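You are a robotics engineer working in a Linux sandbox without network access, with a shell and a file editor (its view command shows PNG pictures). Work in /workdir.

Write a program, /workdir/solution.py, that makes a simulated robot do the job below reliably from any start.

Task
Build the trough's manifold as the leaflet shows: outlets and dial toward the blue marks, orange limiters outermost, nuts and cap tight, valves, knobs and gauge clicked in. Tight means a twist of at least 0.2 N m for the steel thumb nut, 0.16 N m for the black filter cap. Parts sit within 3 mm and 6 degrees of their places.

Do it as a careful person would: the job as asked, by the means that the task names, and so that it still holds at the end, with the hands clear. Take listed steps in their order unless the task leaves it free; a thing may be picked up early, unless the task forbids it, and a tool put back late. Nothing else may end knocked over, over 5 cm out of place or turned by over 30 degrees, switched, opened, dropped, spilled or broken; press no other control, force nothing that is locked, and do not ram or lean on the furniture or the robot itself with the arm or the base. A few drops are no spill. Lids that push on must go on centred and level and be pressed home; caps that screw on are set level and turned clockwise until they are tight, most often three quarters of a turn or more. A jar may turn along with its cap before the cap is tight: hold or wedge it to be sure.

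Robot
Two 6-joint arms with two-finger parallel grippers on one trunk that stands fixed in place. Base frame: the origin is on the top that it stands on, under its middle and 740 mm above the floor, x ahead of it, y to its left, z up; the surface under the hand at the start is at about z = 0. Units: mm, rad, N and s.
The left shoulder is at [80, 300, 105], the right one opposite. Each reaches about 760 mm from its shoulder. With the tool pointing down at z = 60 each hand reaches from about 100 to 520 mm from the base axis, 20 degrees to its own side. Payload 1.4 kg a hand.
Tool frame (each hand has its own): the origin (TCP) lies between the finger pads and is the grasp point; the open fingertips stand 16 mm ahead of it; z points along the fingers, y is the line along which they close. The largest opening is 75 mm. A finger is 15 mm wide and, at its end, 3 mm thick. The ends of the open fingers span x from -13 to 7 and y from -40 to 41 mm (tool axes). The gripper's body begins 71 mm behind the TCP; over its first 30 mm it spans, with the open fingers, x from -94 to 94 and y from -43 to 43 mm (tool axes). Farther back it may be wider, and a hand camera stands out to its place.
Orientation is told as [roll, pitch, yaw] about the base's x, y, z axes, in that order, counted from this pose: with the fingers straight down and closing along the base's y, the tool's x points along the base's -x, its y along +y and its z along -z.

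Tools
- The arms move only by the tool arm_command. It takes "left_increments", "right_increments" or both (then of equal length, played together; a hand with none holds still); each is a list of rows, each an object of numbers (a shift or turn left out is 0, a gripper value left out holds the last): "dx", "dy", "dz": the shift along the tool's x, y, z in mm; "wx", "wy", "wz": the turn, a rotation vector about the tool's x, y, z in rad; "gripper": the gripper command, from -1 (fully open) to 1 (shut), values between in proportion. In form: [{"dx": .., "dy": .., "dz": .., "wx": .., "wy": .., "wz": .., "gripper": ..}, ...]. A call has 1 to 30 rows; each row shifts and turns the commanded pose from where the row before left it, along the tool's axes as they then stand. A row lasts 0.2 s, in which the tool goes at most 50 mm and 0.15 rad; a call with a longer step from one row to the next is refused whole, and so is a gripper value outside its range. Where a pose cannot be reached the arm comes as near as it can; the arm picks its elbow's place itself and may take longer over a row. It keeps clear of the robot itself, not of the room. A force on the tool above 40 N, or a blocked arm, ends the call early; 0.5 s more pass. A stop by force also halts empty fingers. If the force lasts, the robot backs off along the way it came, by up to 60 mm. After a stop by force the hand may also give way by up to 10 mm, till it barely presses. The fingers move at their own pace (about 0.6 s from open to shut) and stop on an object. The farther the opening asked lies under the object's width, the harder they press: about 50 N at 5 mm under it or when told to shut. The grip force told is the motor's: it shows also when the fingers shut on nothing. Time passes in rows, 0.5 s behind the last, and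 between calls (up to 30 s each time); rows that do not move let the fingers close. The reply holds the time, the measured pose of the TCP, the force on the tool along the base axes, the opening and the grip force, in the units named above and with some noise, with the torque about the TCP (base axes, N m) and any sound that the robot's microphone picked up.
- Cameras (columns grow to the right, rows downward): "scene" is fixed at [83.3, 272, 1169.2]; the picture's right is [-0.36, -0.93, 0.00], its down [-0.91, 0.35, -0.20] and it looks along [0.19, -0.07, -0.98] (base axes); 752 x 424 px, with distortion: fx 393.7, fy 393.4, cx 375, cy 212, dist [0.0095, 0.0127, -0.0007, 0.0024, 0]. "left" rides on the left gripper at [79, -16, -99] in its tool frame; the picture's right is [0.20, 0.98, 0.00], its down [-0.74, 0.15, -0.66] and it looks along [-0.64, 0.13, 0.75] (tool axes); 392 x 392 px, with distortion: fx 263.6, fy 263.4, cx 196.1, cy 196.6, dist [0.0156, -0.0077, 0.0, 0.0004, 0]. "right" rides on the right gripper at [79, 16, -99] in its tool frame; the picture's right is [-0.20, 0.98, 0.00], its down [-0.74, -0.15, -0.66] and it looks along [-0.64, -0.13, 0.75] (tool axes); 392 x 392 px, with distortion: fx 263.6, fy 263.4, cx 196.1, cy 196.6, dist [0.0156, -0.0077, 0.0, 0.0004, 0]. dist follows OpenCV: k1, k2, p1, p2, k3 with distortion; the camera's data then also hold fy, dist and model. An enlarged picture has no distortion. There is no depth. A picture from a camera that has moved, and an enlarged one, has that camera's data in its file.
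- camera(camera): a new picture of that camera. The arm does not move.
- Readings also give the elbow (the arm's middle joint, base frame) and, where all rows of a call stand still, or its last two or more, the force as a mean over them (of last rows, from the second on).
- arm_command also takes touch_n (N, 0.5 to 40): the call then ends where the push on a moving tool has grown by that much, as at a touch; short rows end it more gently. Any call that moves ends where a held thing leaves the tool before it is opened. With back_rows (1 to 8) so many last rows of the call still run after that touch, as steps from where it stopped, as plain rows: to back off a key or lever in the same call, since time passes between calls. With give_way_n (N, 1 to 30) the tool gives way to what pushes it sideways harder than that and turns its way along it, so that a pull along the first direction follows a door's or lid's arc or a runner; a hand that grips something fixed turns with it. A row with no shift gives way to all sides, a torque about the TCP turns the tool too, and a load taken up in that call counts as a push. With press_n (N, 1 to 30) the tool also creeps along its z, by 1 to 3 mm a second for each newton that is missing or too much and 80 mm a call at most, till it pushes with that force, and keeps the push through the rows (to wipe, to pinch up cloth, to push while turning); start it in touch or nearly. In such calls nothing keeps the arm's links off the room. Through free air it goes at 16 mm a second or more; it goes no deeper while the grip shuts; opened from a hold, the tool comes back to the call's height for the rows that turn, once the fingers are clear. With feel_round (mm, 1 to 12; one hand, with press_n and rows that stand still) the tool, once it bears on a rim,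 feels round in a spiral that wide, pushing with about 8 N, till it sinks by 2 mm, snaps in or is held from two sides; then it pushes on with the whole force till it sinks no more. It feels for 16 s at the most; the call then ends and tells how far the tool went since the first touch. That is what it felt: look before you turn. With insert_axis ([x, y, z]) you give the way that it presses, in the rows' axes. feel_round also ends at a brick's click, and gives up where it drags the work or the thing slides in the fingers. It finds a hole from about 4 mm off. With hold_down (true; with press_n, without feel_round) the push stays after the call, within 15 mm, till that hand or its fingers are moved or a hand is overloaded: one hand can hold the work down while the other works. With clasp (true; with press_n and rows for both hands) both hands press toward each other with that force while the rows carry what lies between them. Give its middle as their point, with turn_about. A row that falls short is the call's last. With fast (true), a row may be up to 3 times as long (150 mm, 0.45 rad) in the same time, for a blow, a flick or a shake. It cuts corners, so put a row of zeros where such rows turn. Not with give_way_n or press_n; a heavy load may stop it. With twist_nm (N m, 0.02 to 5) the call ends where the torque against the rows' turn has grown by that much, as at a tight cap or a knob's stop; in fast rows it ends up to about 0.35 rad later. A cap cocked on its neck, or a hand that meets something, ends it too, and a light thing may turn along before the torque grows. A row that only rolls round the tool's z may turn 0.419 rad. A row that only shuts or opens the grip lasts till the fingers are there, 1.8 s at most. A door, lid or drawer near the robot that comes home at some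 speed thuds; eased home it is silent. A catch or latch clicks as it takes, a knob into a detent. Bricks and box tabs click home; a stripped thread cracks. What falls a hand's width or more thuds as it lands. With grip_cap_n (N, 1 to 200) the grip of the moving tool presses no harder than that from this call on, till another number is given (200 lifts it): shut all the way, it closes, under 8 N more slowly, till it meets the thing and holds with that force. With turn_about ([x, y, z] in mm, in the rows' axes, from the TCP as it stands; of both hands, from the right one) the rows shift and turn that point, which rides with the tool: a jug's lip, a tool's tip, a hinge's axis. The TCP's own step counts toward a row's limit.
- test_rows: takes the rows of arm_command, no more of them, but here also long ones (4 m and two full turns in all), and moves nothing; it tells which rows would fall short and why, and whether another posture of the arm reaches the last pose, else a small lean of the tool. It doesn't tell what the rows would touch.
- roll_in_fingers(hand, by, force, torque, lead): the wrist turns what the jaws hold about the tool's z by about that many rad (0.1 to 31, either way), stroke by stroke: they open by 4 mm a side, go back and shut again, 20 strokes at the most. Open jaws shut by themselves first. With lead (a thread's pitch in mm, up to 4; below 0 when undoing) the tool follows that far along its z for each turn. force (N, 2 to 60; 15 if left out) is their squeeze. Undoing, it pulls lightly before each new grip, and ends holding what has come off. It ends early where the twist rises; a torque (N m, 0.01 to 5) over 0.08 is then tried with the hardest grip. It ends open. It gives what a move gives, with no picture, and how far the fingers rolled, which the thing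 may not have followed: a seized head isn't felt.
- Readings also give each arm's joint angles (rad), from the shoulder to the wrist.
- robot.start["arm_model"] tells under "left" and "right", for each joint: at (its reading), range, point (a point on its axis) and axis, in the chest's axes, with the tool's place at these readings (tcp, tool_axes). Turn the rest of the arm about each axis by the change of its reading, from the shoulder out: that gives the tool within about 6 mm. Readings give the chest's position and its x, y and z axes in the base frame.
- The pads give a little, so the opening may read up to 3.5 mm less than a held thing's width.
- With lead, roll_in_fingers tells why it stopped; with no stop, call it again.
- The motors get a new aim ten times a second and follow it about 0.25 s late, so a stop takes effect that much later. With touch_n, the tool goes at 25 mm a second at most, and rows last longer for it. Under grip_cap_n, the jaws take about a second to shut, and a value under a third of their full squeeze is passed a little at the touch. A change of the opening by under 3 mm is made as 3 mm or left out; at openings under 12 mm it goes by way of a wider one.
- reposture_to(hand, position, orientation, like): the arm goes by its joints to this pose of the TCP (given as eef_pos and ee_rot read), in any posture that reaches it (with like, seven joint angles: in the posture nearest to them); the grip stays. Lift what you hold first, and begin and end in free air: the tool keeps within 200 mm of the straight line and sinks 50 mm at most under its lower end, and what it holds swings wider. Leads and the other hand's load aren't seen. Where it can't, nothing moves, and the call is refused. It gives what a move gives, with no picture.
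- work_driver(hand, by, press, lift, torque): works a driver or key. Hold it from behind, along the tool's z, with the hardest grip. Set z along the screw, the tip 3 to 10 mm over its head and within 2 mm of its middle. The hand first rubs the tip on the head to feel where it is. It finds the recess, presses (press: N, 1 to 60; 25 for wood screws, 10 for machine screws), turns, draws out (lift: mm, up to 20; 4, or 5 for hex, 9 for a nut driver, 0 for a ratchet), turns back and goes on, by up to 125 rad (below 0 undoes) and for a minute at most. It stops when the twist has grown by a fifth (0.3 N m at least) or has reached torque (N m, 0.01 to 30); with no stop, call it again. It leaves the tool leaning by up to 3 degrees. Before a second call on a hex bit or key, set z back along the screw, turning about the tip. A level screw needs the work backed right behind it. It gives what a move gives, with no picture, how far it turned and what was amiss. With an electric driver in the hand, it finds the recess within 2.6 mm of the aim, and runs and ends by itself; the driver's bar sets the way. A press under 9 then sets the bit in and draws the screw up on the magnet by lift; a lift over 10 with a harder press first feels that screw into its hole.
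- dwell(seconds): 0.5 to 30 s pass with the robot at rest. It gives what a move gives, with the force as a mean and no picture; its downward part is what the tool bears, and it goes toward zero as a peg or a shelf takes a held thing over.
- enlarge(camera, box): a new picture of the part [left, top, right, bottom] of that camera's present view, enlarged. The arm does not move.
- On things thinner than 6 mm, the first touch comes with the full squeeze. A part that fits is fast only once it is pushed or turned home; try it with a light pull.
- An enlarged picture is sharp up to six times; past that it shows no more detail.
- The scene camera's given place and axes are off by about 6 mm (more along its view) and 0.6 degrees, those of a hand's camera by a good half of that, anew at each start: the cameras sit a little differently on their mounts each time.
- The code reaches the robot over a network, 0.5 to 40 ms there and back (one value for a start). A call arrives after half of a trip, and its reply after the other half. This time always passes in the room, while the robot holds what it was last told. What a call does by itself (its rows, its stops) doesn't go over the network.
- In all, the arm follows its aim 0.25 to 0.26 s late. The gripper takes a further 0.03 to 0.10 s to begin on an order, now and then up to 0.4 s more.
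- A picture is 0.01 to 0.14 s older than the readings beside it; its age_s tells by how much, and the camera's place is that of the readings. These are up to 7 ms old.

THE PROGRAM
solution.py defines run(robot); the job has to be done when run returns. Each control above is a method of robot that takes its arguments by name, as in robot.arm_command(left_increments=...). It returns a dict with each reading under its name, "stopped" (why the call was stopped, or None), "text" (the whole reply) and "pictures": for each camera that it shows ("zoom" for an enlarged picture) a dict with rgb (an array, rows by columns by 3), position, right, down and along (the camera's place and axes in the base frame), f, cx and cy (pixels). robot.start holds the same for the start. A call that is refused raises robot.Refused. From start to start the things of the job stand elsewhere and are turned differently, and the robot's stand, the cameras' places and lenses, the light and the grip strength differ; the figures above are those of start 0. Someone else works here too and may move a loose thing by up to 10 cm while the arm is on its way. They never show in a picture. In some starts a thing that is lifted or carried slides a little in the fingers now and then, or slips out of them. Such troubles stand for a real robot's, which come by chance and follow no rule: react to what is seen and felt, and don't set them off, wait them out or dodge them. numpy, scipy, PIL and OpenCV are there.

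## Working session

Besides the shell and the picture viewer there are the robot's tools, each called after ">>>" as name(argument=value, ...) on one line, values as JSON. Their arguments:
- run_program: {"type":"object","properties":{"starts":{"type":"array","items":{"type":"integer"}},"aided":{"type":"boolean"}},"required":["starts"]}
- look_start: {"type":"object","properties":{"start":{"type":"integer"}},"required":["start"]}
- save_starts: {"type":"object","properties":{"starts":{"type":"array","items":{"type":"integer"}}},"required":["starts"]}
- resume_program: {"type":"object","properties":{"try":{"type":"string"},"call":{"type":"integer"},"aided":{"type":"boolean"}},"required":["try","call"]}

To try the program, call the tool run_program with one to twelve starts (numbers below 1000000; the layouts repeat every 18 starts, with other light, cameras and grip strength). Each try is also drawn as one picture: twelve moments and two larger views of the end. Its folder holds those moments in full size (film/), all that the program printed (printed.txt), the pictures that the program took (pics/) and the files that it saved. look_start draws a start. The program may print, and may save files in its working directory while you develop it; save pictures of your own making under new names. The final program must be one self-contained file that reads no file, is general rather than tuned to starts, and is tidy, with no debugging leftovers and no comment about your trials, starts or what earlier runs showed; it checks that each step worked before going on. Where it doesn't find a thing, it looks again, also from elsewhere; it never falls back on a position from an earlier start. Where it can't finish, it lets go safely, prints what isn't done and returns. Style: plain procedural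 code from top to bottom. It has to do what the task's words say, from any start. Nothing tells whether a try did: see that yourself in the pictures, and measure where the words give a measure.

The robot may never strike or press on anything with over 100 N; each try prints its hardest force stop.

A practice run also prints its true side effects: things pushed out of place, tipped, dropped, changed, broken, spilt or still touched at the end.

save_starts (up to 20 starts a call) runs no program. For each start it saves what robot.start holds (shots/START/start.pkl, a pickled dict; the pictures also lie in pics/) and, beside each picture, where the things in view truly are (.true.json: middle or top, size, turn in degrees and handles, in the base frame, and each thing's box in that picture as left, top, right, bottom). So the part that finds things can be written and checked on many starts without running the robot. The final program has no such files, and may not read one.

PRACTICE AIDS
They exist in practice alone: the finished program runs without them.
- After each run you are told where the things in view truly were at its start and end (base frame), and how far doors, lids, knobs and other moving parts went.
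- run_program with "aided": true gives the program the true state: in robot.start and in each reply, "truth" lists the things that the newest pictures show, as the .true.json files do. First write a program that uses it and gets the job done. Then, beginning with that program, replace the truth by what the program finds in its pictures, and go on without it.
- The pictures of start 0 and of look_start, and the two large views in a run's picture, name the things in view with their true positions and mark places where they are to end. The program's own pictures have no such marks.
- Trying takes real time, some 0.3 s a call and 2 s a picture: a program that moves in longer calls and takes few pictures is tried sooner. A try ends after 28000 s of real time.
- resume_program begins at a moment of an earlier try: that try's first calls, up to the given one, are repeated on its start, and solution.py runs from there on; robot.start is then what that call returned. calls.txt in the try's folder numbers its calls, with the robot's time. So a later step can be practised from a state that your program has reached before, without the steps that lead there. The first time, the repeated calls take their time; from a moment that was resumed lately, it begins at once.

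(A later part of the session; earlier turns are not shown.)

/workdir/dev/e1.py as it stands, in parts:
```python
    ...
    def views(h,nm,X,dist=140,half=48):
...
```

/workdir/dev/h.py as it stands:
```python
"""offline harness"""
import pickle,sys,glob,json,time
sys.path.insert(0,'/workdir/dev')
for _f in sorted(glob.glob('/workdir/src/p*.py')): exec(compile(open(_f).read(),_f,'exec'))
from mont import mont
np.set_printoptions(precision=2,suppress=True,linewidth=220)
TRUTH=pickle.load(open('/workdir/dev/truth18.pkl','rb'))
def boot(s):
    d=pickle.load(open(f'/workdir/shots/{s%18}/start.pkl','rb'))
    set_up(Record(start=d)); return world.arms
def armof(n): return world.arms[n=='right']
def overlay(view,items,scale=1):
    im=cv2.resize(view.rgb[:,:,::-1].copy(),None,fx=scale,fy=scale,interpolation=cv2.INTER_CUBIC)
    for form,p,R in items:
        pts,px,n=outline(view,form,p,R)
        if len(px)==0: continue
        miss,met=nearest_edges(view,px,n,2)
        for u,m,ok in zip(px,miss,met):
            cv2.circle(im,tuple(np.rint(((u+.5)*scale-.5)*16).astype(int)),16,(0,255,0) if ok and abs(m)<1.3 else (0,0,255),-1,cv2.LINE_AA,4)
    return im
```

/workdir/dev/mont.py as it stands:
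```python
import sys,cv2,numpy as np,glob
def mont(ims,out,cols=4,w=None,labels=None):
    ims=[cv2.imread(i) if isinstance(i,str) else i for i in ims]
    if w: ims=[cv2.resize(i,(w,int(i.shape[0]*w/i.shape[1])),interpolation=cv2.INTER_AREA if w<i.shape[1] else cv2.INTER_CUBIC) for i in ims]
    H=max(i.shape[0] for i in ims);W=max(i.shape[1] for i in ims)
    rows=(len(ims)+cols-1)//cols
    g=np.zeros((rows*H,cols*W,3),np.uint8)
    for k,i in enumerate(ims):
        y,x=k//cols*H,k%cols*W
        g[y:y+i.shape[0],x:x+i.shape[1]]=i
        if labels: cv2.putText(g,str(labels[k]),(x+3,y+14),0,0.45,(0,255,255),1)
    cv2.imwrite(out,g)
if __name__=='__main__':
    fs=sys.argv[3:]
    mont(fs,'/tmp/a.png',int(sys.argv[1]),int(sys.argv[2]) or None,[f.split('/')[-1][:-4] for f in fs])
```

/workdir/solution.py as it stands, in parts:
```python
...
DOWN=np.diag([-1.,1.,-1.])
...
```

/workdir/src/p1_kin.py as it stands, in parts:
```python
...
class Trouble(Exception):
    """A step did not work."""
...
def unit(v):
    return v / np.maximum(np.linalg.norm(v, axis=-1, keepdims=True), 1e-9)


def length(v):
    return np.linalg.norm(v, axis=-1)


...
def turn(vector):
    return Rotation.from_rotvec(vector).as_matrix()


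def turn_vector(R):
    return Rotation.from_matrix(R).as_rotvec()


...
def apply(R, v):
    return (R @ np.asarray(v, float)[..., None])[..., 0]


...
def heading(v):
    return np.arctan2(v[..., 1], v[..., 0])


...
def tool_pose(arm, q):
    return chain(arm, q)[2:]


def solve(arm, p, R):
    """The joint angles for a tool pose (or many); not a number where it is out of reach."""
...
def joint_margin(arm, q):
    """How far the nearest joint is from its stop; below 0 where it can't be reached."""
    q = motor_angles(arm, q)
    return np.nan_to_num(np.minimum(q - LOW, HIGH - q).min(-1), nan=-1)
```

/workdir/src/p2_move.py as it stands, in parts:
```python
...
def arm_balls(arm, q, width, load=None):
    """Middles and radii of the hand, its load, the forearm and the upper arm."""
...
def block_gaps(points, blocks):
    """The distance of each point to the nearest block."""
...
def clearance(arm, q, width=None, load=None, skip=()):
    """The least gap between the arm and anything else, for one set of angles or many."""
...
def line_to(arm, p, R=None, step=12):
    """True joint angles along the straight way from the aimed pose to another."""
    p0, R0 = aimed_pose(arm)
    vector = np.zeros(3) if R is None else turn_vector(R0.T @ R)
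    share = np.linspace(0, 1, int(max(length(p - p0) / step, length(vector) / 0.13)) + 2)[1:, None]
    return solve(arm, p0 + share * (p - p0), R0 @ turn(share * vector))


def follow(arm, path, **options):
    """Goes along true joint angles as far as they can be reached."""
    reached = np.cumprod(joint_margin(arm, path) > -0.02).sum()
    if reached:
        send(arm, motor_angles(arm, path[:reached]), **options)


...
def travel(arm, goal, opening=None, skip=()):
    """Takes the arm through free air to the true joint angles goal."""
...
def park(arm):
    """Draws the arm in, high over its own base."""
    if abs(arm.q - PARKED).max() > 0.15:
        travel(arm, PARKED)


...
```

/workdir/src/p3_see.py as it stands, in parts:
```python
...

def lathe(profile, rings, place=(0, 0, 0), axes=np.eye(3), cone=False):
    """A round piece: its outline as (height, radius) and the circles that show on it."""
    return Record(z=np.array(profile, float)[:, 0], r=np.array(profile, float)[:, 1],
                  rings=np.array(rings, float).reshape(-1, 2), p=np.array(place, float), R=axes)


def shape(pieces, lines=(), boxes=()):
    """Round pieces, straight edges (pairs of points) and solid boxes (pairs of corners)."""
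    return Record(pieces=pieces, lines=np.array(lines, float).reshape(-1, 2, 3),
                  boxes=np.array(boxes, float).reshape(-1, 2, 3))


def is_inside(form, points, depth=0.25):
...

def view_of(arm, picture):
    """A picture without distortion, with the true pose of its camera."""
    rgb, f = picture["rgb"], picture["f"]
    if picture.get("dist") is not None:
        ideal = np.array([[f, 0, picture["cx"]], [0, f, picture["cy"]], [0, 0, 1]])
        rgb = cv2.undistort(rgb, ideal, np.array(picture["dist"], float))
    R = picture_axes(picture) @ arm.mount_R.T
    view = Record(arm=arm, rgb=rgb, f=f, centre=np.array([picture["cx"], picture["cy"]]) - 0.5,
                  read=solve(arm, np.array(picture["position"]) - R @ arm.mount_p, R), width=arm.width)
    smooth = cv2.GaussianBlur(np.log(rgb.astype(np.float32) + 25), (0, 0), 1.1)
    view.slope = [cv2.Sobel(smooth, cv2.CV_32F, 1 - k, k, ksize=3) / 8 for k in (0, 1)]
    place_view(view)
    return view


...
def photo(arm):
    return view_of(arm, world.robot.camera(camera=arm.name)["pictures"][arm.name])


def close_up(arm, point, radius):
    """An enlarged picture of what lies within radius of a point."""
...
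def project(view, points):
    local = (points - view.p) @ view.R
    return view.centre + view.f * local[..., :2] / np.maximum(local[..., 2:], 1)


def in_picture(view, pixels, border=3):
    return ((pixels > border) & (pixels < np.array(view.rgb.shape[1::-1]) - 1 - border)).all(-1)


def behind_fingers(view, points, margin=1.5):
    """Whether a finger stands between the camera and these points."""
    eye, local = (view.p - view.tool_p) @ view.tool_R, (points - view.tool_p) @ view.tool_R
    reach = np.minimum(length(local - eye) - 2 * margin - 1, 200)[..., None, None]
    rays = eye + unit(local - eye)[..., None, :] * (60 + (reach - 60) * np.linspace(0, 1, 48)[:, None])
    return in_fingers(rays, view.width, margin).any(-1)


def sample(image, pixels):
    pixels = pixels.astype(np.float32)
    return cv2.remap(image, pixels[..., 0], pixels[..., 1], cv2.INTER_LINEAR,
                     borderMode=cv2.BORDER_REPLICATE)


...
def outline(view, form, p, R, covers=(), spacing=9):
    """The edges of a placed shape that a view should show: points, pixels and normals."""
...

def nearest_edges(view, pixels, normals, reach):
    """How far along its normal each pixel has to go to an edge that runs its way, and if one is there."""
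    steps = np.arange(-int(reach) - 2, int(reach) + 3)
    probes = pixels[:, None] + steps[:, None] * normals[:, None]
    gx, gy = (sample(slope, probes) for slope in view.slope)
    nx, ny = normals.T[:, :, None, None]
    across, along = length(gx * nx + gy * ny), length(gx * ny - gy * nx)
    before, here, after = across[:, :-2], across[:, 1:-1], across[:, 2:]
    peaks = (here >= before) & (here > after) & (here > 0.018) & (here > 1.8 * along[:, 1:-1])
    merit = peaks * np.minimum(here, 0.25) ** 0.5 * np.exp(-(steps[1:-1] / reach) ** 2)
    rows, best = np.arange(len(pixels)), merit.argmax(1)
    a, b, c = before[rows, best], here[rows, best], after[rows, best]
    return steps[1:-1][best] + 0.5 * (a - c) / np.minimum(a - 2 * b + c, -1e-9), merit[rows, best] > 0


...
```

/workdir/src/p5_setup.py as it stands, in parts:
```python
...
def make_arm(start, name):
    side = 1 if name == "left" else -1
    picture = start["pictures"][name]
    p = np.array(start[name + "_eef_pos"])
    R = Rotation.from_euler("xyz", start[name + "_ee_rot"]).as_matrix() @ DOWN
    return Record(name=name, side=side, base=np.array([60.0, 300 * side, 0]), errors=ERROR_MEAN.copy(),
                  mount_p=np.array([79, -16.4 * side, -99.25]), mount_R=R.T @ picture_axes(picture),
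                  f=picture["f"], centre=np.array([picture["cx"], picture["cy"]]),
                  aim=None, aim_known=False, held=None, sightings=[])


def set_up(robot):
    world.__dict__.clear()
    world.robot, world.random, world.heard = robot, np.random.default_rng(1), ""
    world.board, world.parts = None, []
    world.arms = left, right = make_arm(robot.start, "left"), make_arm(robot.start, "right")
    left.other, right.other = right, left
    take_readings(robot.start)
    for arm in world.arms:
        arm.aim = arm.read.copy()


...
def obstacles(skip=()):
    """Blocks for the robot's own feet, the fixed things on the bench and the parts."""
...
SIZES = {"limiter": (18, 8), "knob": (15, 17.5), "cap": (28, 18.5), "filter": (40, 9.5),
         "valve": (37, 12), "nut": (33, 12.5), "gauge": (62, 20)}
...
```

View /tmp/a.png

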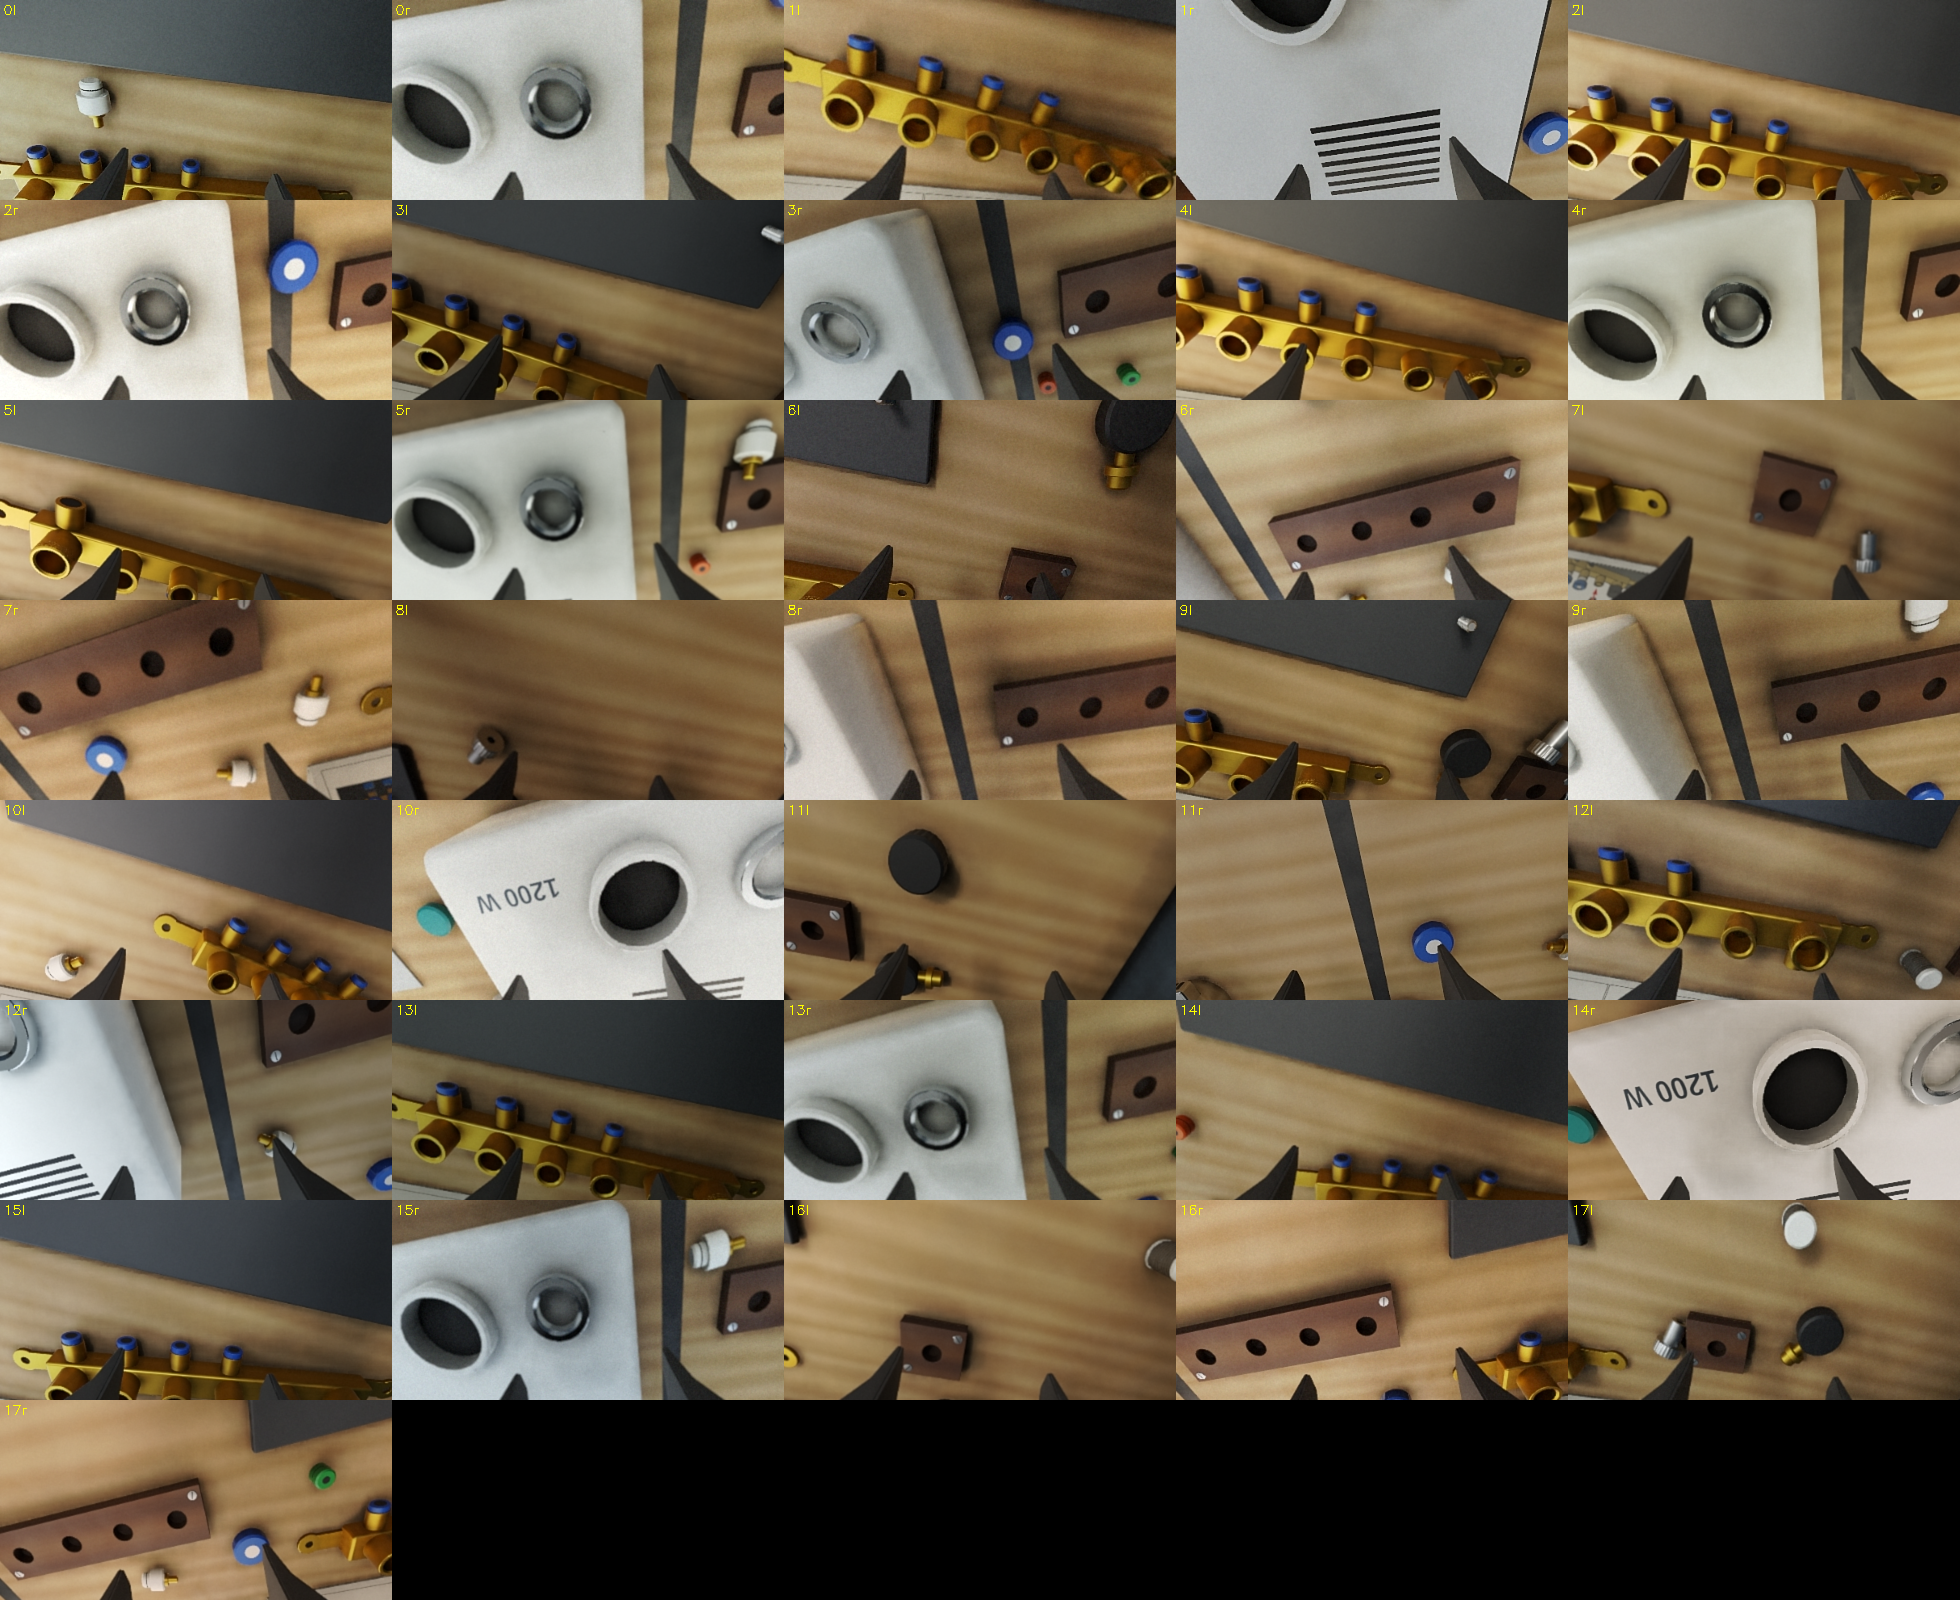

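```bash
cd /workdir; python - <<'E'
import re
s=open('src/p3_see.py').read()
s=s.replace('''def lathe(profile, rings, place=(0, 0, 0), axes=np.eye(3), cone=False):
    """A round piece: its outline as (height, radius) and the circles that show on it."""
    return Record(z=np.array(profile, float)[:, 0], r=np.array(profile, float)[:, 1],
                  rings=np.array(rings, float).reshape(-1, 2), p=np.array(place, float), R=axes)
''','''def lathe(colour, corners, marks=(), hidden=(), place=(0, 0, 0), axes=np.eye(3)):
    """A round piece, from its corners as (height, radius).

    Each corner shows as a circle, but for those numbered in hidden; marks are further circles.
    """
    rings = [corner for i, corner in enumerate(corners) if i not in hidden] + list(marks)
    z, r = np.array(corners, float).T
    return Record(colour=colour, z=z, r=r, rings=np.reshape(rings, (-1, 2)), p=np.array(place, float), R=axes)
''')
i=s.index('def nearest_edges')
s=s[:i]+'''def patches(view, form, p, R):
    """Pixels well within each round piece of a placed shape, with the piece's colour."""
    found = []
    for piece in form.pieces:
        z = np.interp([0.1, 0.5, 0.9], [0, 1], piece.z[[0, -1]])
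        rings = np.c_[0.8 * np.interp(z, piece.z, piece.r), 0 * z, z]
        points = piece.p + apply(rot(2, np.arange(8) * np.pi / 4)[:, None], rings).reshape(-1, 3) @ piece.R.T
        rays = points[:, None] + unit((view.p - p) @ R - points)[:, None] * np.arange(2, 50, 3)[:, None]
        points = points[~is_inside(shape([other for other in form.pieces if other is not piece]), rays).any(1)]
        points = p + points @ R.T
        pixels = project(view, points[~behind_fingers(view, points)])
        found.append((piece.colour, pixels[in_picture(view, pixels)]))
    return found


def edges_near(view, pixels, normals, reach):
    """Along each pixel's normal: where edges lie that run its way, and how clear they are."""
    steps = np.arange(-int(reach) - 2, int(reach) + 3)
    probes = pixels[:, None] + steps[:, None] * normals[:, None]
    gx, gy = (sample(slope, probes) for slope in view.slope)
    nx, ny = normals.T[:, :, None, None]
    across, along = length(gx * nx + gy * ny), length(gx * ny - gy * nx)
    before, here, after = across[:, :-2], across[:, 1:-1], across[:, 2:]
    peaks = (here >= before) & (here > after) & (here > 0.015) & (here > 1.8 * along[:, 1:-1])
    places = steps[1:-1] + peaks * 0.5 * (before - after) / np.minimum(before - 2 * here + after, -1e-9)
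    return places, peaks * here / (here + 0.03)


def small_maps(view, shrink):
    """A shrunk view: how strongly edges run in each of eight directions, and its colours."""
    if shrink not in view.small:
        rgb = cv2.resize(view.rgb, None, fx=1 / shrink, fy=1 / shrink, interpolation=cv2.INTER_AREA)
        gx, gy = slopes_of(rgb, 0.6)
        xx, xy, yy = (gx * gx).sum(2), (gx * gy).sum(2), (gy * gy).sum(2)
        strength = np.sqrt(xx + yy)
        ridge = np.maximum(strength - 0.8 * cv2.GaussianBlur(strength, (0, 0), 2), 0)
        ridge = ridge ** 2 / (ridge ** 2 + 0.03 ** 2)
        double_angle = np.arctan2(2 * xy, xx - yy)
        maps = colours_of(view.arm, rgb)
        for k in range(8):
            fitting = ridge * np.maximum(np.cos(double_angle - k * np.pi / 4), 0) ** 2
            fitting = cv2.GaussianBlur(fitting.astype(np.float32), (0, 0), 0.8)
            maps[k] = 1.5 * fitting - 0.7 * cv2.blur(fitting, (15, 15))
        view.small[shrink] = maps
    return view.small[shrink]


def slide_search(view, form, p, R, within, covers=(), grain=0.6):
    """Slides a shape over the picture by up to within mm; returns the best score and its place."""
    pixel_size = (p - view.p) @ view.R[:, 2] / view.f
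    shrink = int(np.clip(round(grain / pixel_size), 1, 8))
    _, pixels, normals = outline(view, form, p, R, covers, 3 * shrink)
    if len(pixels) < 12:
        return 0.0, p
    directions = np.rint(heading(normals) * 8 / np.pi).astype(int) % 8
    groups = [(k, pixels[directions == k], 1 / (len(pixels) + 10)) for k in range(8)]
    coloured = patches(view, form, p, R)
    groups += [(colour, some, 0.4 / (sum(len(group) for _, group in coloured) + 4)) for colour, some in coloured]
    n = int(min(within / pixel_size / shrink, 90)) + 1
    maps, total = small_maps(view, shrink), np.zeros((2 * n + 1, 2 * n + 1), np.float32)
    for key, some, weight in groups:
        padded = np.pad(maps[key] * np.float32(weight), ((n, n + 1), (n, n + 1)))
        for u, v in ((some + 0.5) / shrink).astype(int):
            total += padded[v:v + 2 * n + 1, u:u + 2 * n + 1]
    v, u = np.unravel_index(total.argmax(), total.shape)
    return total[v, u], p + view.R[:, :2] @ [u - n, v - n] * shrink * pixel_size


def refine(views, form, p, R, prior, spread, covers=(), slack=1.0):
    """Draws a shape's outline onto the edges in the views, from up to about slack mm off.

    prior is the expected pose; spread tells how far the shape may be off it in x, y, z and in its turn.
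    Returns the pose, its certainty, and the share and the number of outline points that were met.
    """
    stiffness = np.diag(1 / np.square(spread))
    pixel_size = length(p - views[0].p) / views[0].f
    for blur in np.geomspace(np.clip(slack / pixel_size, 2, 12), 1, 6):
        slopes, places, clearness = [], [], []
        for view in views:
            points, pixels, normals = outline(view, form, p, R, covers, max(7, 2 * blur))
            if len(points):
                local = (points - view.p) @ view.R
                inward = -(normals * local[:, :2]).sum(1) / local[:, 2]
                pull = np.c_[normals, inward] * view.f / local[:, 2:] @ view.R.T
                slopes.append(np.c_[pull, np.cross(points - p, pull)])
                near = edges_near(view, pixels, normals, 2.5 * blur)
                places.append(near[0])
                clearness.append(near[1])
        if sum(map(len, slopes)) < 10:
            return Record(p=p, R=R, share=0.0, count=0, certainty=np.zeros((6, 6)))
        slopes, places, clearness = np.vstack(slopes), np.vstack(places), np.vstack(clearness)
        off, step = np.r_[prior[0] - p, turn_vector(prior[1] @ R.T)], np.zeros(6)
        for _ in range(8):
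            weights = clearness * np.exp(-0.5 * np.square((places - (slopes @ step)[:, None]) / blur))
            weights *= 0.5 / blur ** 2 / (weights.sum(1, keepdims=True) + 0.25)
            certainty = slopes.T * weights.sum(1) @ slopes
            step = np.linalg.solve(certainty + stiffness, slopes.T @ (weights * places).sum(1) + stiffness @ off)
        p, R = p + step[:3], turn(step[3:]) @ R
    met = int(((abs(places - (slopes @ step)[:, None]) < 1.4) & (clearness > 0)).any(1).sum())
    return Record(p=p, R=R, share=met / (len(slopes) + 5), count=met, certainty=certainty)


def colour_share(view, form, p, R):
    """How much of a placed shape has its colours in the view."""
    maps = small_maps(view, 2)
    values = [sample(maps[colour], (some[None] + 0.5) / 2 - 0.5)[0]
              for colour, some in patches(view, form, p, R) if len(some)]
    return float(np.concatenate(values).mean()) if values else 0.0


def find_shape(view, form, poses, within, spread, covers=(), tries=3):
    """The best fit of a shape within so many mm of any of the given poses."""
    slid = sorted((slide_search(view, form, p, R, within, covers) + (p, R) for p, R in poses),
                  key=lambda found: -found[0])
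    fits = [refine([view], form, start, R, (p, R), spread, covers, slack)
            for score, start, p, R in slid[:tries] if score > 0.7 * slid[0][0] or score == slid[0][0]
            for slack in (1.2, 0.6)]
    best = max(fits, key=lambda fit: fit.share)
    best.colour = colour_share(view, form, best.p, best.R)
    return best
'''
s=s.replace('''    smooth = cv2.GaussianBlur(np.log(rgb.astype(np.float32) + 25), (0, 0), 1.1)
    view.slope = [cv2.Sobel(smooth, cv2.CV_32F, 1 - k, k, ksize=3) / 8 for k in (0, 1)]
''','''    view.slope, view.small = slopes_of(rgb, 1.0), {}
''')
s=s.replace('''def view_of(arm, picture):''','''def slopes_of(rgb, blur):
    smooth = cv2.GaussianBlur(np.log(rgb.astype(np.float32) + 25), (0, 0), blur)
    return [cv2.Sobel(smooth, cv2.CV_32F, 1 - k, k, ksize=3) / 8 for k in (0, 1)]


def hues_of(rgb):
    """Redness and blueness against green, and brightness, on a log scale."""
    red, green, blue = np.moveaxis(np.log(rgb.astype(np.float32) + 8), -1, 0)
    return np.stack([red - green, blue - green, green], -1)


def learn_wood(view):
    """Notes the bench top's colour in this camera; all other colours are judged against it."""
    hues = hues_of(view.rgb[::4, ::4]).reshape(-1, 3)
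    view.arm.wood_pixels.append(hues[(abs(hues[:, :2] - [0.28, -0.55]) < [0.2, 0.27]).all(1)])
    pixels = np.vstack(view.arm.wood_pixels)
    if len(pixels) > 500:
        view.arm.wood = np.median(pixels, 0)


def colours_of(arm, rgb):
    """For each colour, how well each pixel has it, from 0 to 1."""
    red, blue, light = np.moveaxis(hues_of(rgb) - np.float32(arm.wood), -1, 0)

    def ramp(value, none, full):
        return np.clip((value - none) / (full - none), 0, 1)

    grey = ramp(blue, 0.12, 0.3) * ramp(red, 0.1, -0.02) * ramp(red, -0.75, -0.55)
    maps = {"blue": ramp(blue, 0.7, 0.9) * ramp(red, -0.45, -0.65),
            "green": ramp(red, -0.45, -0.7) * ramp(blue, 0.45, 0.3),
            "orange": ramp(red, 0.28, 0.42) * ramp(blue, -0.85, -0.65) * ramp(light, -1.5, -1.2),
            "brass": ramp(blue, -0.25, -0.55) * ramp(red, 0.7, 0.5) * ramp(red, -0.4, -0.3),
            "white": grey * ramp(light, -0.6, -0.1), "black": grey * ramp(light, -0.45, -0.8), "grey": grey}
    maps["bright"] = np.maximum(maps["green"], maps["orange"])
    return maps


def view_of(arm, picture):''')
open('src/p3_see.py','w').write(s)
s=open('src/p5_setup.py').read()
s=s.replace('held=None, sightings=[])','held=None, wood=np.array([0.28, -0.52, 4.8]), wood_pixels=[])')
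open('src/p5_setup.py','w').write(s)
E
cat > src/p4_parts.py <<'E'


# ---------------------------------------------------------------- the parts

def rectangle(x, y, z, dx, dy):
    corners = [(x - dx, y - dy, z), (x + dx, y - dy, z), (x + dx, y + dy, z), (x - dx, y + dy, z)]
    return list(zip(corners, corners[1:] + corners[:1]))


SHAPES = {
    "limiter": shape([lathe("bright", [(0, 7), (1, 8), (17, 8), (18, 7)], [(18, 3), (9, 8)])]),
    "knob": shape([lathe("blue", [(0, 17.5), (13, 17.5), (15, 15.5)], [(15, 7)])]),
    "cap": shape([lathe("black", [(0, 18.5), (26, 18.5), (28, 16.5)])]),
    "filter": shape([lathe("grey", [(0, 9.5), (4, 9.5), (35, 9.5)], hidden=[2]),
                     lathe("white", [(35, 9.5), (38.5, 9.5), (40, 8)])]),
    "valve": shape([lathe("white", [(0, 6.7), (1.5, 8.2), (9, 8.2), (9, 12), (21.5, 12), (23, 10.5)], [(4.5, 8.2)]),
                    lathe("brass", [(23, 7), (26.5, 7), (26.5, 4), (36, 4), (37, 3)])]),
    "nut": shape([lathe("grey", [(0, 7.5), (21, 7.5), (21, 12.3), (32, 12.3), (33, 11.3)], [(33, 3.2), (0, 4)])]),
    "gauge": shape([lathe("brass", [(0, 6.7), (1.5, 8.2), (9, 8.2), (9, 11), (13, 11), (13, 5.5), (22, 5.5)], hidden=[6]),
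                    lathe("black", [(-11, 18), (-9, 20), (9, 20), (11, 18)], place=(0, 0, 42), axes=rot(1, np.pi / 2))]),
}
SOCKET_Y = np.array([117.5, 67, 16.5, -29.5, -75.5, -121.5])


def socket(y):
    radius, bore, top = (15, 12, 54) if y > 100 else (12.5, 10, 50)
    return lathe("brass", [(26, radius), (top, radius)], [(top, bore)], [0], (0, y, 0))


def lug(y):
    return lathe("brass", [(0, 11), (4, 11)], [(4, 4)], [0, 1], (0, y, 0))


def stud(y):
    return lathe("grey", [(0, 3), (26, 3)], hidden=[0], place=(0, y, 0))


SHAPES["pipe"] = shape([socket(y) for y in SOCKET_Y] + [lug(175), lug(-175)], rectangle(0, 0, 26, 13, 140),
                       [[(-13, -140, 0), (13, 140, 26)]])
SHAPES["board"] = shape([stud(175), stud(-175)],
                        rectangle(-8.3, 0, 0, 52.5, 200) + sum([rectangle(-48.1, y, 0, 8, 12) for y in SOCKET_Y[2:]], []))
E
python - <<'E'
s=open('/workdir/dev/h.py').read()
s=s.replace('''        miss,met=nearest_edges(view,px,n,2)
        for u,m,ok in zip(px,miss,met):''','''        pl,cl=edges_near(view,px,n,2);met=((abs(pl)<1.4)&(cl>0)).any(1)
        for u,ok in zip(px,met):''').replace('ok and abs(m)<1.3','ok')
s+='''
PAL=dict(blue=(255,0,0),green=(0,255,0),orange=(0,80,255),brass=(0,220,255),white=(255,255,255),black=(160,0,160))
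def classmap(view):
    m=colours_of(view.arm,cv2.GaussianBlur(view.rgb,(0,0),0.8));im=np.zeros(view.rgb.shape,np.float32)+m['grey'][...,None]*110
    for k,c in PAL.items(): im=im*(1-m[k][...,None])+m[k][...,None]*c
    return im.astype(np.uint8)
'''
open('/workdir/dev/h.py','w').write(s)
E
cat > /tmp/t.py <<'E'
exec(open('/workdir/dev/h.py').read())
ims=[];lab=[]
for s in range(18):
    d=pickle.load(open(f'/workdir/shots/{s}/start.pkl','rb'));boot(s)
    for h in ('left','right'):
        v=view_of(armof(h),d['pictures'][h]);learn_wood(v)
        ims.append(classmap(v)[:200]);lab.append(f'{s}{h[0]} '+str(v.arm.wood))
mont(ims,'/tmp/a.png',5,300,lab)
l,r=boot(8)
l.errors[:6]=np.array([6,-4,-19,37,33,20])/1000; r.errors[:6]=np.array([-4.5,3,-1,20,-21.5,69])/1000
L=pickle.load(open('/workdir/runs/012_start8/log.pkl','rb'))
P={0:('gauge',[337,433,11]),1:('nut',[262,434,11]),2:('valve',[173,155,12]),3:('valve',[224,-84,12]),4:('knob',[277,-193,8]),5:('limiter',[242,-281,9])}
ims=[]
for i,e in enumerate(L[:16]):
    arm=armof(e['cam']);arm.width=75;v=view_of(arm,e['pic']);learn_wood(v);k,c=P[i//3];c=np.array(c,float)
    t=time.time();form=SHAPES[k];H=SIZES[k][0]
    if k in('knob','limiter'): turns=[np.eye(3)]
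    else: turns=[rot(2,a)@rot(1,np.radians(77 if k=='nut' else 90)) for a in np.arange(24)*np.pi/12]
    f=find_shape(v,form,[(c-R[:,2]*H/2+d*unit(c-v.p),R) for R in turns for d in (-10,0,10)],25,[15,15,15,.05,.05,.3])
    print(i,k,'share %.2f col %.2f'%(f.share,f.colour),f.count,f.p+f.R[:,2]*H/2-c,f.R[:,2],'%.2fs'%(time.time()-t))
    ims.append(overlay(v,[(form,f.p,f.R)]))
mont(ims,'/tmp/b.png',4,392)
E
python /tmp/t.py
```

```text
0 gauge share 0.68 col 1.00 224 [-1.39 -6.61 -0.87] [-0.18  0.98 -0.03] 0.35s
1 gauge share 0.56 col 0.92 209 [-1.72 -0.68 -4.17] [-0.26  0.97 -0.02] 0.35s
2 gauge share 0.70 col 0.93 226 [  0.17 -12.06  -2.53] [-0.17  0.98 -0.06] 0.36s
3 nut share 0.60 col 0.74 140 [-0.93 -7.05  1.4 ] [-0.81  0.54  0.24] 0.19s
4 nut share 0.56 col 0.75 154 [-3.77 -2.44 -1.5 ] [-0.81  0.52  0.27] 0.20s
5 nut share 0.55 col 0.73 148 [ -0.07 -12.13   0.35] [-0.81  0.54  0.24] 0.20s
6 valve share 0.74 col 1.00 274 [-7.74 -0.55  3.11] [ 0.56  0.83 -0.01] 0.31s
7 valve share 0.67 col 0.90 259 [-3.26  2.96  0.31] [ 0.56  0.83 -0.01] 0.32s
8 valve share 0.79 col 0.92 290 [-11.88  -1.61   0.49] [ 0.56  0.83 -0.03] 0.27s
9 valve share 0.56 col 0.94 199 [-19.2    1.87   0.18] [-0.59  0.81  0.01] 0.31s
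10 valve share 0.59 col 0.95 223 [-23.11  -7.66  -3.31] [-0.6   0.8   0.08] 0.30s
11 valve share 0.74 col 0.94 279 [-7.37  6.19 -4.41] [-0.59  0.81  0.06] 0.32s
12 knob share 0.94 col 1.00 220 [-16.21   9.4   -2.45] [0.04 0.   1.  ] 0.05s
13 knob share 0.83 col 0.73 189 [-23.74   3.48  -5.48] [ 0.1  -0.03  0.99] 0.07s
14 knob share 0.87 col 0.87 216 [-3.51  7.93 -6.19] [ 0.02 -0.04  1.  ] 0.05s
15 limiter share 0.65 col 1.00 129 [-11.47  14.23   0.75] [-0.09 -0.    1.  ] 0.07s
```

View /tmp/a.png

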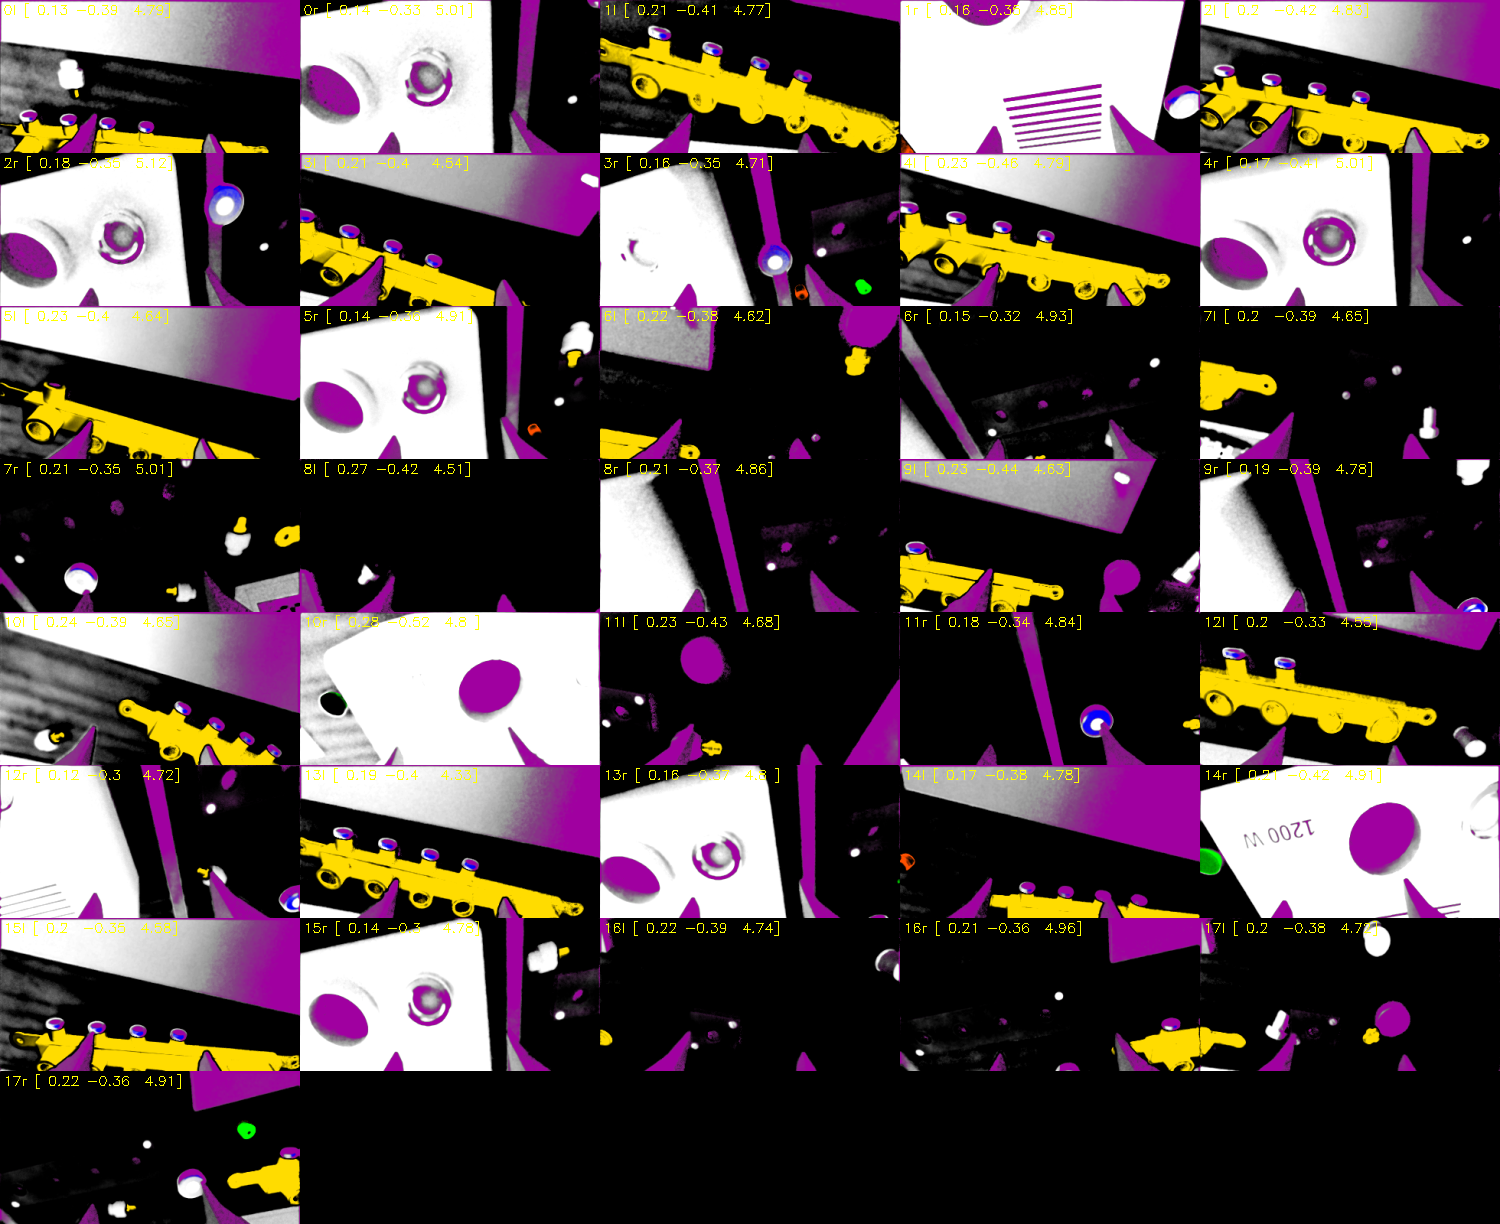

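```bash
cd /workdir; python - <<'E'
s=open('src/p3_see.py').read()
s=s.replace('[0.28, -0.55]) < [0.2, 0.27]','[0.23, -0.48]) < [0.17, 0.27]')
s=s.replace('''    grey = ramp(blue, 0.12, 0.3) * ramp(red, 0.1, -0.02) * ramp(red, -0.75, -0.55)
    maps = {"blue": ramp(blue, 0.7, 0.9) * ramp(red, -0.45, -0.65),
''','''    sky = ramp(blue, 0.6, 0.75) * ramp(red, -0.32, -0.45)
    grey = ramp(blue, 0.12, 0.28) * ramp(red, 0.08, -0.02) * ramp(red, -0.65, -0.5) * (1 - sky)
    maps = {"blue": sky,
''').replace('ramp(red, -0.45, -0.7) * ramp(blue, 0.45, 0.3)','ramp(red, -0.35, -0.55) * ramp(blue, 0.3, 0.18)').replace('ramp(red, 0.28, 0.42)','ramp(red, 0.22, 0.36)')
open('src/p3_see.py','w').write(s)
s=open('src/p5_setup.py').read()
s=s.replace('[0.28, -0.52, 4.8]','[0.2, -0.38, 4.8]').replace('world.board, world.parts = None, []','world.board, world.parts, world.sightings = None, [], []')
open('src/p5_setup.py','w').write(s)
E
cat > src/p6_survey.py <<'E'


# ---------------------------------------------------------------- surveying the bench

CELL = 2.5
GRID = np.stack(np.meshgrid(np.arange(-80, 740, CELL), np.arange(-780, 960, CELL), [0], indexing="ij"), -1)[:, :, 0]
KINDS_BY_COLOUR = {"blue": ["knob"], "green": ["limiter"], "orange": ["limiter"],
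                   "grey": ["valve", "nut", "filter"], "black": ["cap", "gauge"]}


def free_pixels(view):
    """A picture that is 1 where no finger is in the way."""
    u, v = np.meshgrid(np.arange(4, 392, 8), np.arange(4, 392, 8))
    rays = np.dstack([(np.dstack([u, v]) - view.centre) / view.f, np.ones(u.shape)])
    free = ~behind_fingers(view, view.p + 300 * rays @ view.R.T, 4)
    return cv2.resize(free.astype(np.float32), (392, 392))


def from_above(view, height):
    """A view's colours laid out on the bench's grid, and where the view shows that grid well."""
    points = GRID + height * Z
    pixels, rays = project(view, points), points - view.p
    shown = in_picture(view, pixels) & (rays @ view.R[:, 2] > 50) & (-unit(rays)[..., 2] > 0.5)
    shown &= sample(free_pixels(view), pixels) > 0.9
    maps = colours_of(view.arm, sample(cv2.GaussianBlur(view.rgb, (0, 0), 0.7), pixels))
    return {colour: share * shown for colour, share in maps.items()}, shown.astype(np.float32)


def stencil(test, size):
    """A mask on the grid's cells, size mm to each side, from a test of x and y."""
    x, y = np.meshgrid(*[np.arange(-size, size + 1, CELL)] * 2, indexing="ij")
    return test(x, y).astype(np.float32)


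def find_board():
    """Looks about from a safe height for the long grey board with bare wood round it."""
    grey, seen = 0, 0
    for arm in world.arms:
        follow(arm, line_to(arm, arm.p + 25 * Z, turn(-0.1 * Y) @ arm.R), opening=0)
        for yaw in (0.9, 0, -0.9):
            R = rot(2, yaw * arm.side) @ rot(1, -0.2) @ DOWN
            travel(arm, solve(arm, arm.base + [215, 0, 325] + R @ TOOL, R))
            view = photo(arm)
            learn_wood(view)
            maps, shown = from_above(view, 10)
            grey, seen = grey + maps["grey"] + maps["blue"], seen + shown
        park(arm)
    signed = np.float32((2 * grey - seen) / (seen + 0.2))
    best = []
    for yaw in np.radians(np.arange(-15, 16, 3)):
        def outlined(margin):
            return stencil(lambda x, y: (abs(x * np.cos(yaw) + y * np.sin(yaw)) < 52.5 + margin)
                           & (abs(y * np.cos(yaw) - x * np.sin(yaw)) < 200 + margin), 260)
        inner, band = outlined(0), outlined(35) - outlined(0)
        score = cv2.filter2D(signed, -1, inner / inner.sum() - band / band.sum(), borderType=cv2.BORDER_CONSTANT)
        best.append((score.max(), yaw, GRID.reshape(-1, 3)[score.argmax()]))
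    score, yaw, middle = max(best, key=lambda found: found[0])
    print("board", score, yaw, middle)
    if score < 0.8:
        raise Trouble("the board was not found")
    world.board = Record(p=middle + rot(2, yaw) @ [8.3, 0, 10], R=rot(2, yaw))


def on_bench(points):
    """Whether a loose part could lie at these points."""
    x, y, _ = np.moveaxis((points - world.board.p) @ world.board.R, -1, 0)
    behind_leaflet = (x > 225) & (abs(y) < 200)
    at_the_dryer = (y < -535) & (x > -25)
    return (points[..., 0] > -45) & (x < 395) & (y > -610) & (y < 560) & ~behind_leaflet & ~at_the_dryer


def viewpoints(arm, count):
    """Random free postures that hold the camera over the bench, looking down."""
    q = world.random.uniform([-2.2, -1.0, 0.6, 0.2, -0.9, -2.0], [2.2, 1.3, 2.6, 1.45, 0.9, 2.0], (count, 6))
    p, R = tool_pose(arm, q)
    eye, look = p + R @ arm.mount_p, R @ arm.mount_R[:, 2]
    q = q[(eye[:, 2] > 170) & (eye[:, 2] < 380) & (look[:, 2] < -0.72) & (joint_margin(arm, q) > 0.03)]
    return q[clearance(arm, q, 0) > 30]


def would_show(arm, q, points):
    """For each posture and each point, whether the camera would see it well."""
    p, R = tool_pose(arm, q)
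    eye = p + R @ arm.mount_p
    rays = points - eye[:, None]
    x, y, z = np.moveaxis(rays @ (R @ arm.mount_R), -1, 0)
    shown = (np.maximum(abs(x), abs(y)) < 0.62 * z) & (abs(x) > 0.6 * (y + 0.3 * z))
    shown &= (length(rays) < 460) & (-unit(rays)[..., 2] > 0.62)
    tall = [b for b in obstacles() if b[5] > 60]
    middles, radii = arm_balls(arm, q, 0)
    for share in (0.15, 0.4, 0.7):
        i, j = np.nonzero(shown)
        between = points[j] - share * rays[i, j]
        shown[i, j] = (block_gaps(between, tall) > 0) & (length(between[:, None] - middles[i, -5:]) > 50).all(1)
    return shown


def resting_poses(kind, middle, any_way=False):
    """The ways in which a part may rest with its middle over a point."""
    tall, radius = SIZES[kind]
    tilts = RESTING[kind] if any_way else RESTING[kind][:1]
    poses = []
    for tilt, height in tilts:
        for yaw in np.arange(0, 360, 15 if 0 < tilt < 180 else 360):
            R = rot(2, np.radians(yaw)) @ rot(1, np.radians(tilt))
            poses.append((np.r_[middle[:2], height] - R[:, 2] * tall / 2, R))
    return poses


# How each kind can rest, the usual way first: its tilt in degrees and the height of its middle.
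RESTING = {"limiter": [(0, 9), (90, 8), (180, 9)], "knob": [(0, 7.5), (180, 7.5), (90, 17.5)],
           "cap": [(0, 14), (90, 18.5), (180, 14)], "filter": [(0, 20), (90, 9.5), (180, 20)],
           "valve": [(90, 12), (62, 14), (0, 18.5)], "nut": [(77, 11), (0, 16.5), (180, 16.5)],
           "gauge": [(90, 11)]}


def spots(view):
    """Where the view shows a small patch of a part's colour: (strength, colour, place), strongest first."""
    maps, shown = from_above(view, 13)
    allowed = on_bench(GRID) & (shown > 0)
    found = []
    for colour in KINDS_BY_COLOUR:
        inner, outer = {"blue": (14, 27), "grey": (9, 26), "black": (16, 32)}.get(colour, (7, 18))
        disc = stencil(lambda x, y: np.hypot(x, y) <= inner, 40)
        ring = stencil(lambda x, y: abs(np.hypot(x, y) - outer) <= 5, 40)
        score = cv2.filter2D(maps[colour], -1, disc / disc.sum() - ring / ring.sum())
        peaks = (score == cv2.dilate(score, np.ones((15, 15)))) & (score > 0.3) & allowed
        found += [(score[i, j], colour, GRID[i, j] + 13 * Z) for i, j in np.argwhere(peaks)]
    return sorted(found, key=lambda spot: -spot[0])
E
cat > dev/mk.sh <<'E'
#!/bin/bash
cd /workdir; cat src/p*.py dev/dbg.py "$@" > solution.py
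E
cat > dev/dbg.py <<'E'


# ================= development only
import pickle, time
np.set_printoptions(precision=1, suppress=True, linewidth=200)
LOG = []
_view_of = view_of
def view_of(arm, picture):
    v = _view_of(arm, picture)
    pic = dict(picture); pic['rgb'] = cv2.imencode('.png', picture['rgb'])[1]
    LOG.append(dict(arm=arm.name, pic=pic, width=arm.width, errors=arm.errors.copy(), wood=arm.wood.copy(), t=world.reply['t'], tag=getattr(world, 'tag', None)))
    v.index = len(LOG) - 1
    return v
def save():
    pickle.dump(dict(log=LOG, start={k: v for k, v in world.robot.start.items()}, board=world.board and (world.board.p, world.board.R)), open('log.pkl', 'wb'))
E
cat > dev/e2.py <<'E'
def run(robot):
    set_up(robot)
    try:
        find_board()
        cells = GRID[4::10, 4::10].reshape(-1, 3); cells = cells[on_bench(cells)] + 10 * Z
        for arm in world.arms:
            t0 = time.time()
            q = viewpoints(arm, 12000); show = would_show(arm, q, cells)
            print(arm.name, len(q), len(cells), show.any(0).sum(), time.time() - t0)
            want = np.ones(len(cells)); chosen = []
            for k in range(10):
                i = (show @ want).argmax(); chosen.append(q[i]); print(k, show[i].sum(), (show[i] @ want).round(1), end='; '); want[show[i]] *= 0.25; show[i] = False
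            while chosen:
                i = int(np.argmin([abs(c - arm.q).max() for c in chosen])); goal = chosen.pop(i)
                try: travel(arm, goal)
                except Trouble as e: print(e); continue
                robot.dwell(seconds=0.5)
                world.tag = ('survey',)
                view = photo(arm); learn_wood(view)
                for sc, col, pl in spots(view)[:9]:
                    world.tag = ('spot', col, pl, sc, view.index)
                    close_up(arm, pl, 40)
            park(arm)
    finally:
        save()
E
dev/mk.sh dev/e2.py; cat > /tmp/t.py <<'E'
exec(open('/workdir/dev/h.py').read())
l,r=boot(0)
world.board=Record(p=np.array([335,250,10.]),R=np.eye(3))
print(tool_pose(l,PARKED)[0],clearance(l,PARKED),clearance(l,l.q),clearance(r,r.q))
for yaw in (.9,0,-.9):
    R = rot(2, yaw) @ rot(1, -0.2) @ DOWN
    p=l.base + [215, 0, 325] + R @ TOOL;q=solve(l,p,R);print(p,q,joint_margin(l,q),clearance(l,q))
l.q=r.q=PARKED
cells = GRID[4::10, 4::10].reshape(-1, 3); cells = cells[on_bench(cells)] + 10 * Z
t=time.time();q=viewpoints(l,12000);print(len(q),time.time()-t);s=would_show(l,q,cells);print(s.shape,s.any(0).sum(),s.sum(1).max(),time.time()-t)
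E
python /tmp/t.py
```

```text
[203.66 300.   274.11] 40.905356515332045 65.08823928611554 -13.3976841543315
[268.73 292.1  153.27] [ 0.   -0.24  1.91  1.35 -0.16 -0.89] 0.15698151648609415 66.71550579269609
[264.92 300.   153.27] [ 0.   -0.26  1.93  1.28 -0.    0.  ] 0.22982481079437078 51.81007563077374
[268.73 307.9  153.27] [ 0.   -0.24  1.91  1.35  0.16  0.89] 0.15698151648609415 66.71550579269609
478 0.10599398612976074
(478, 1266) 1247 182 0.1805269718170166
```

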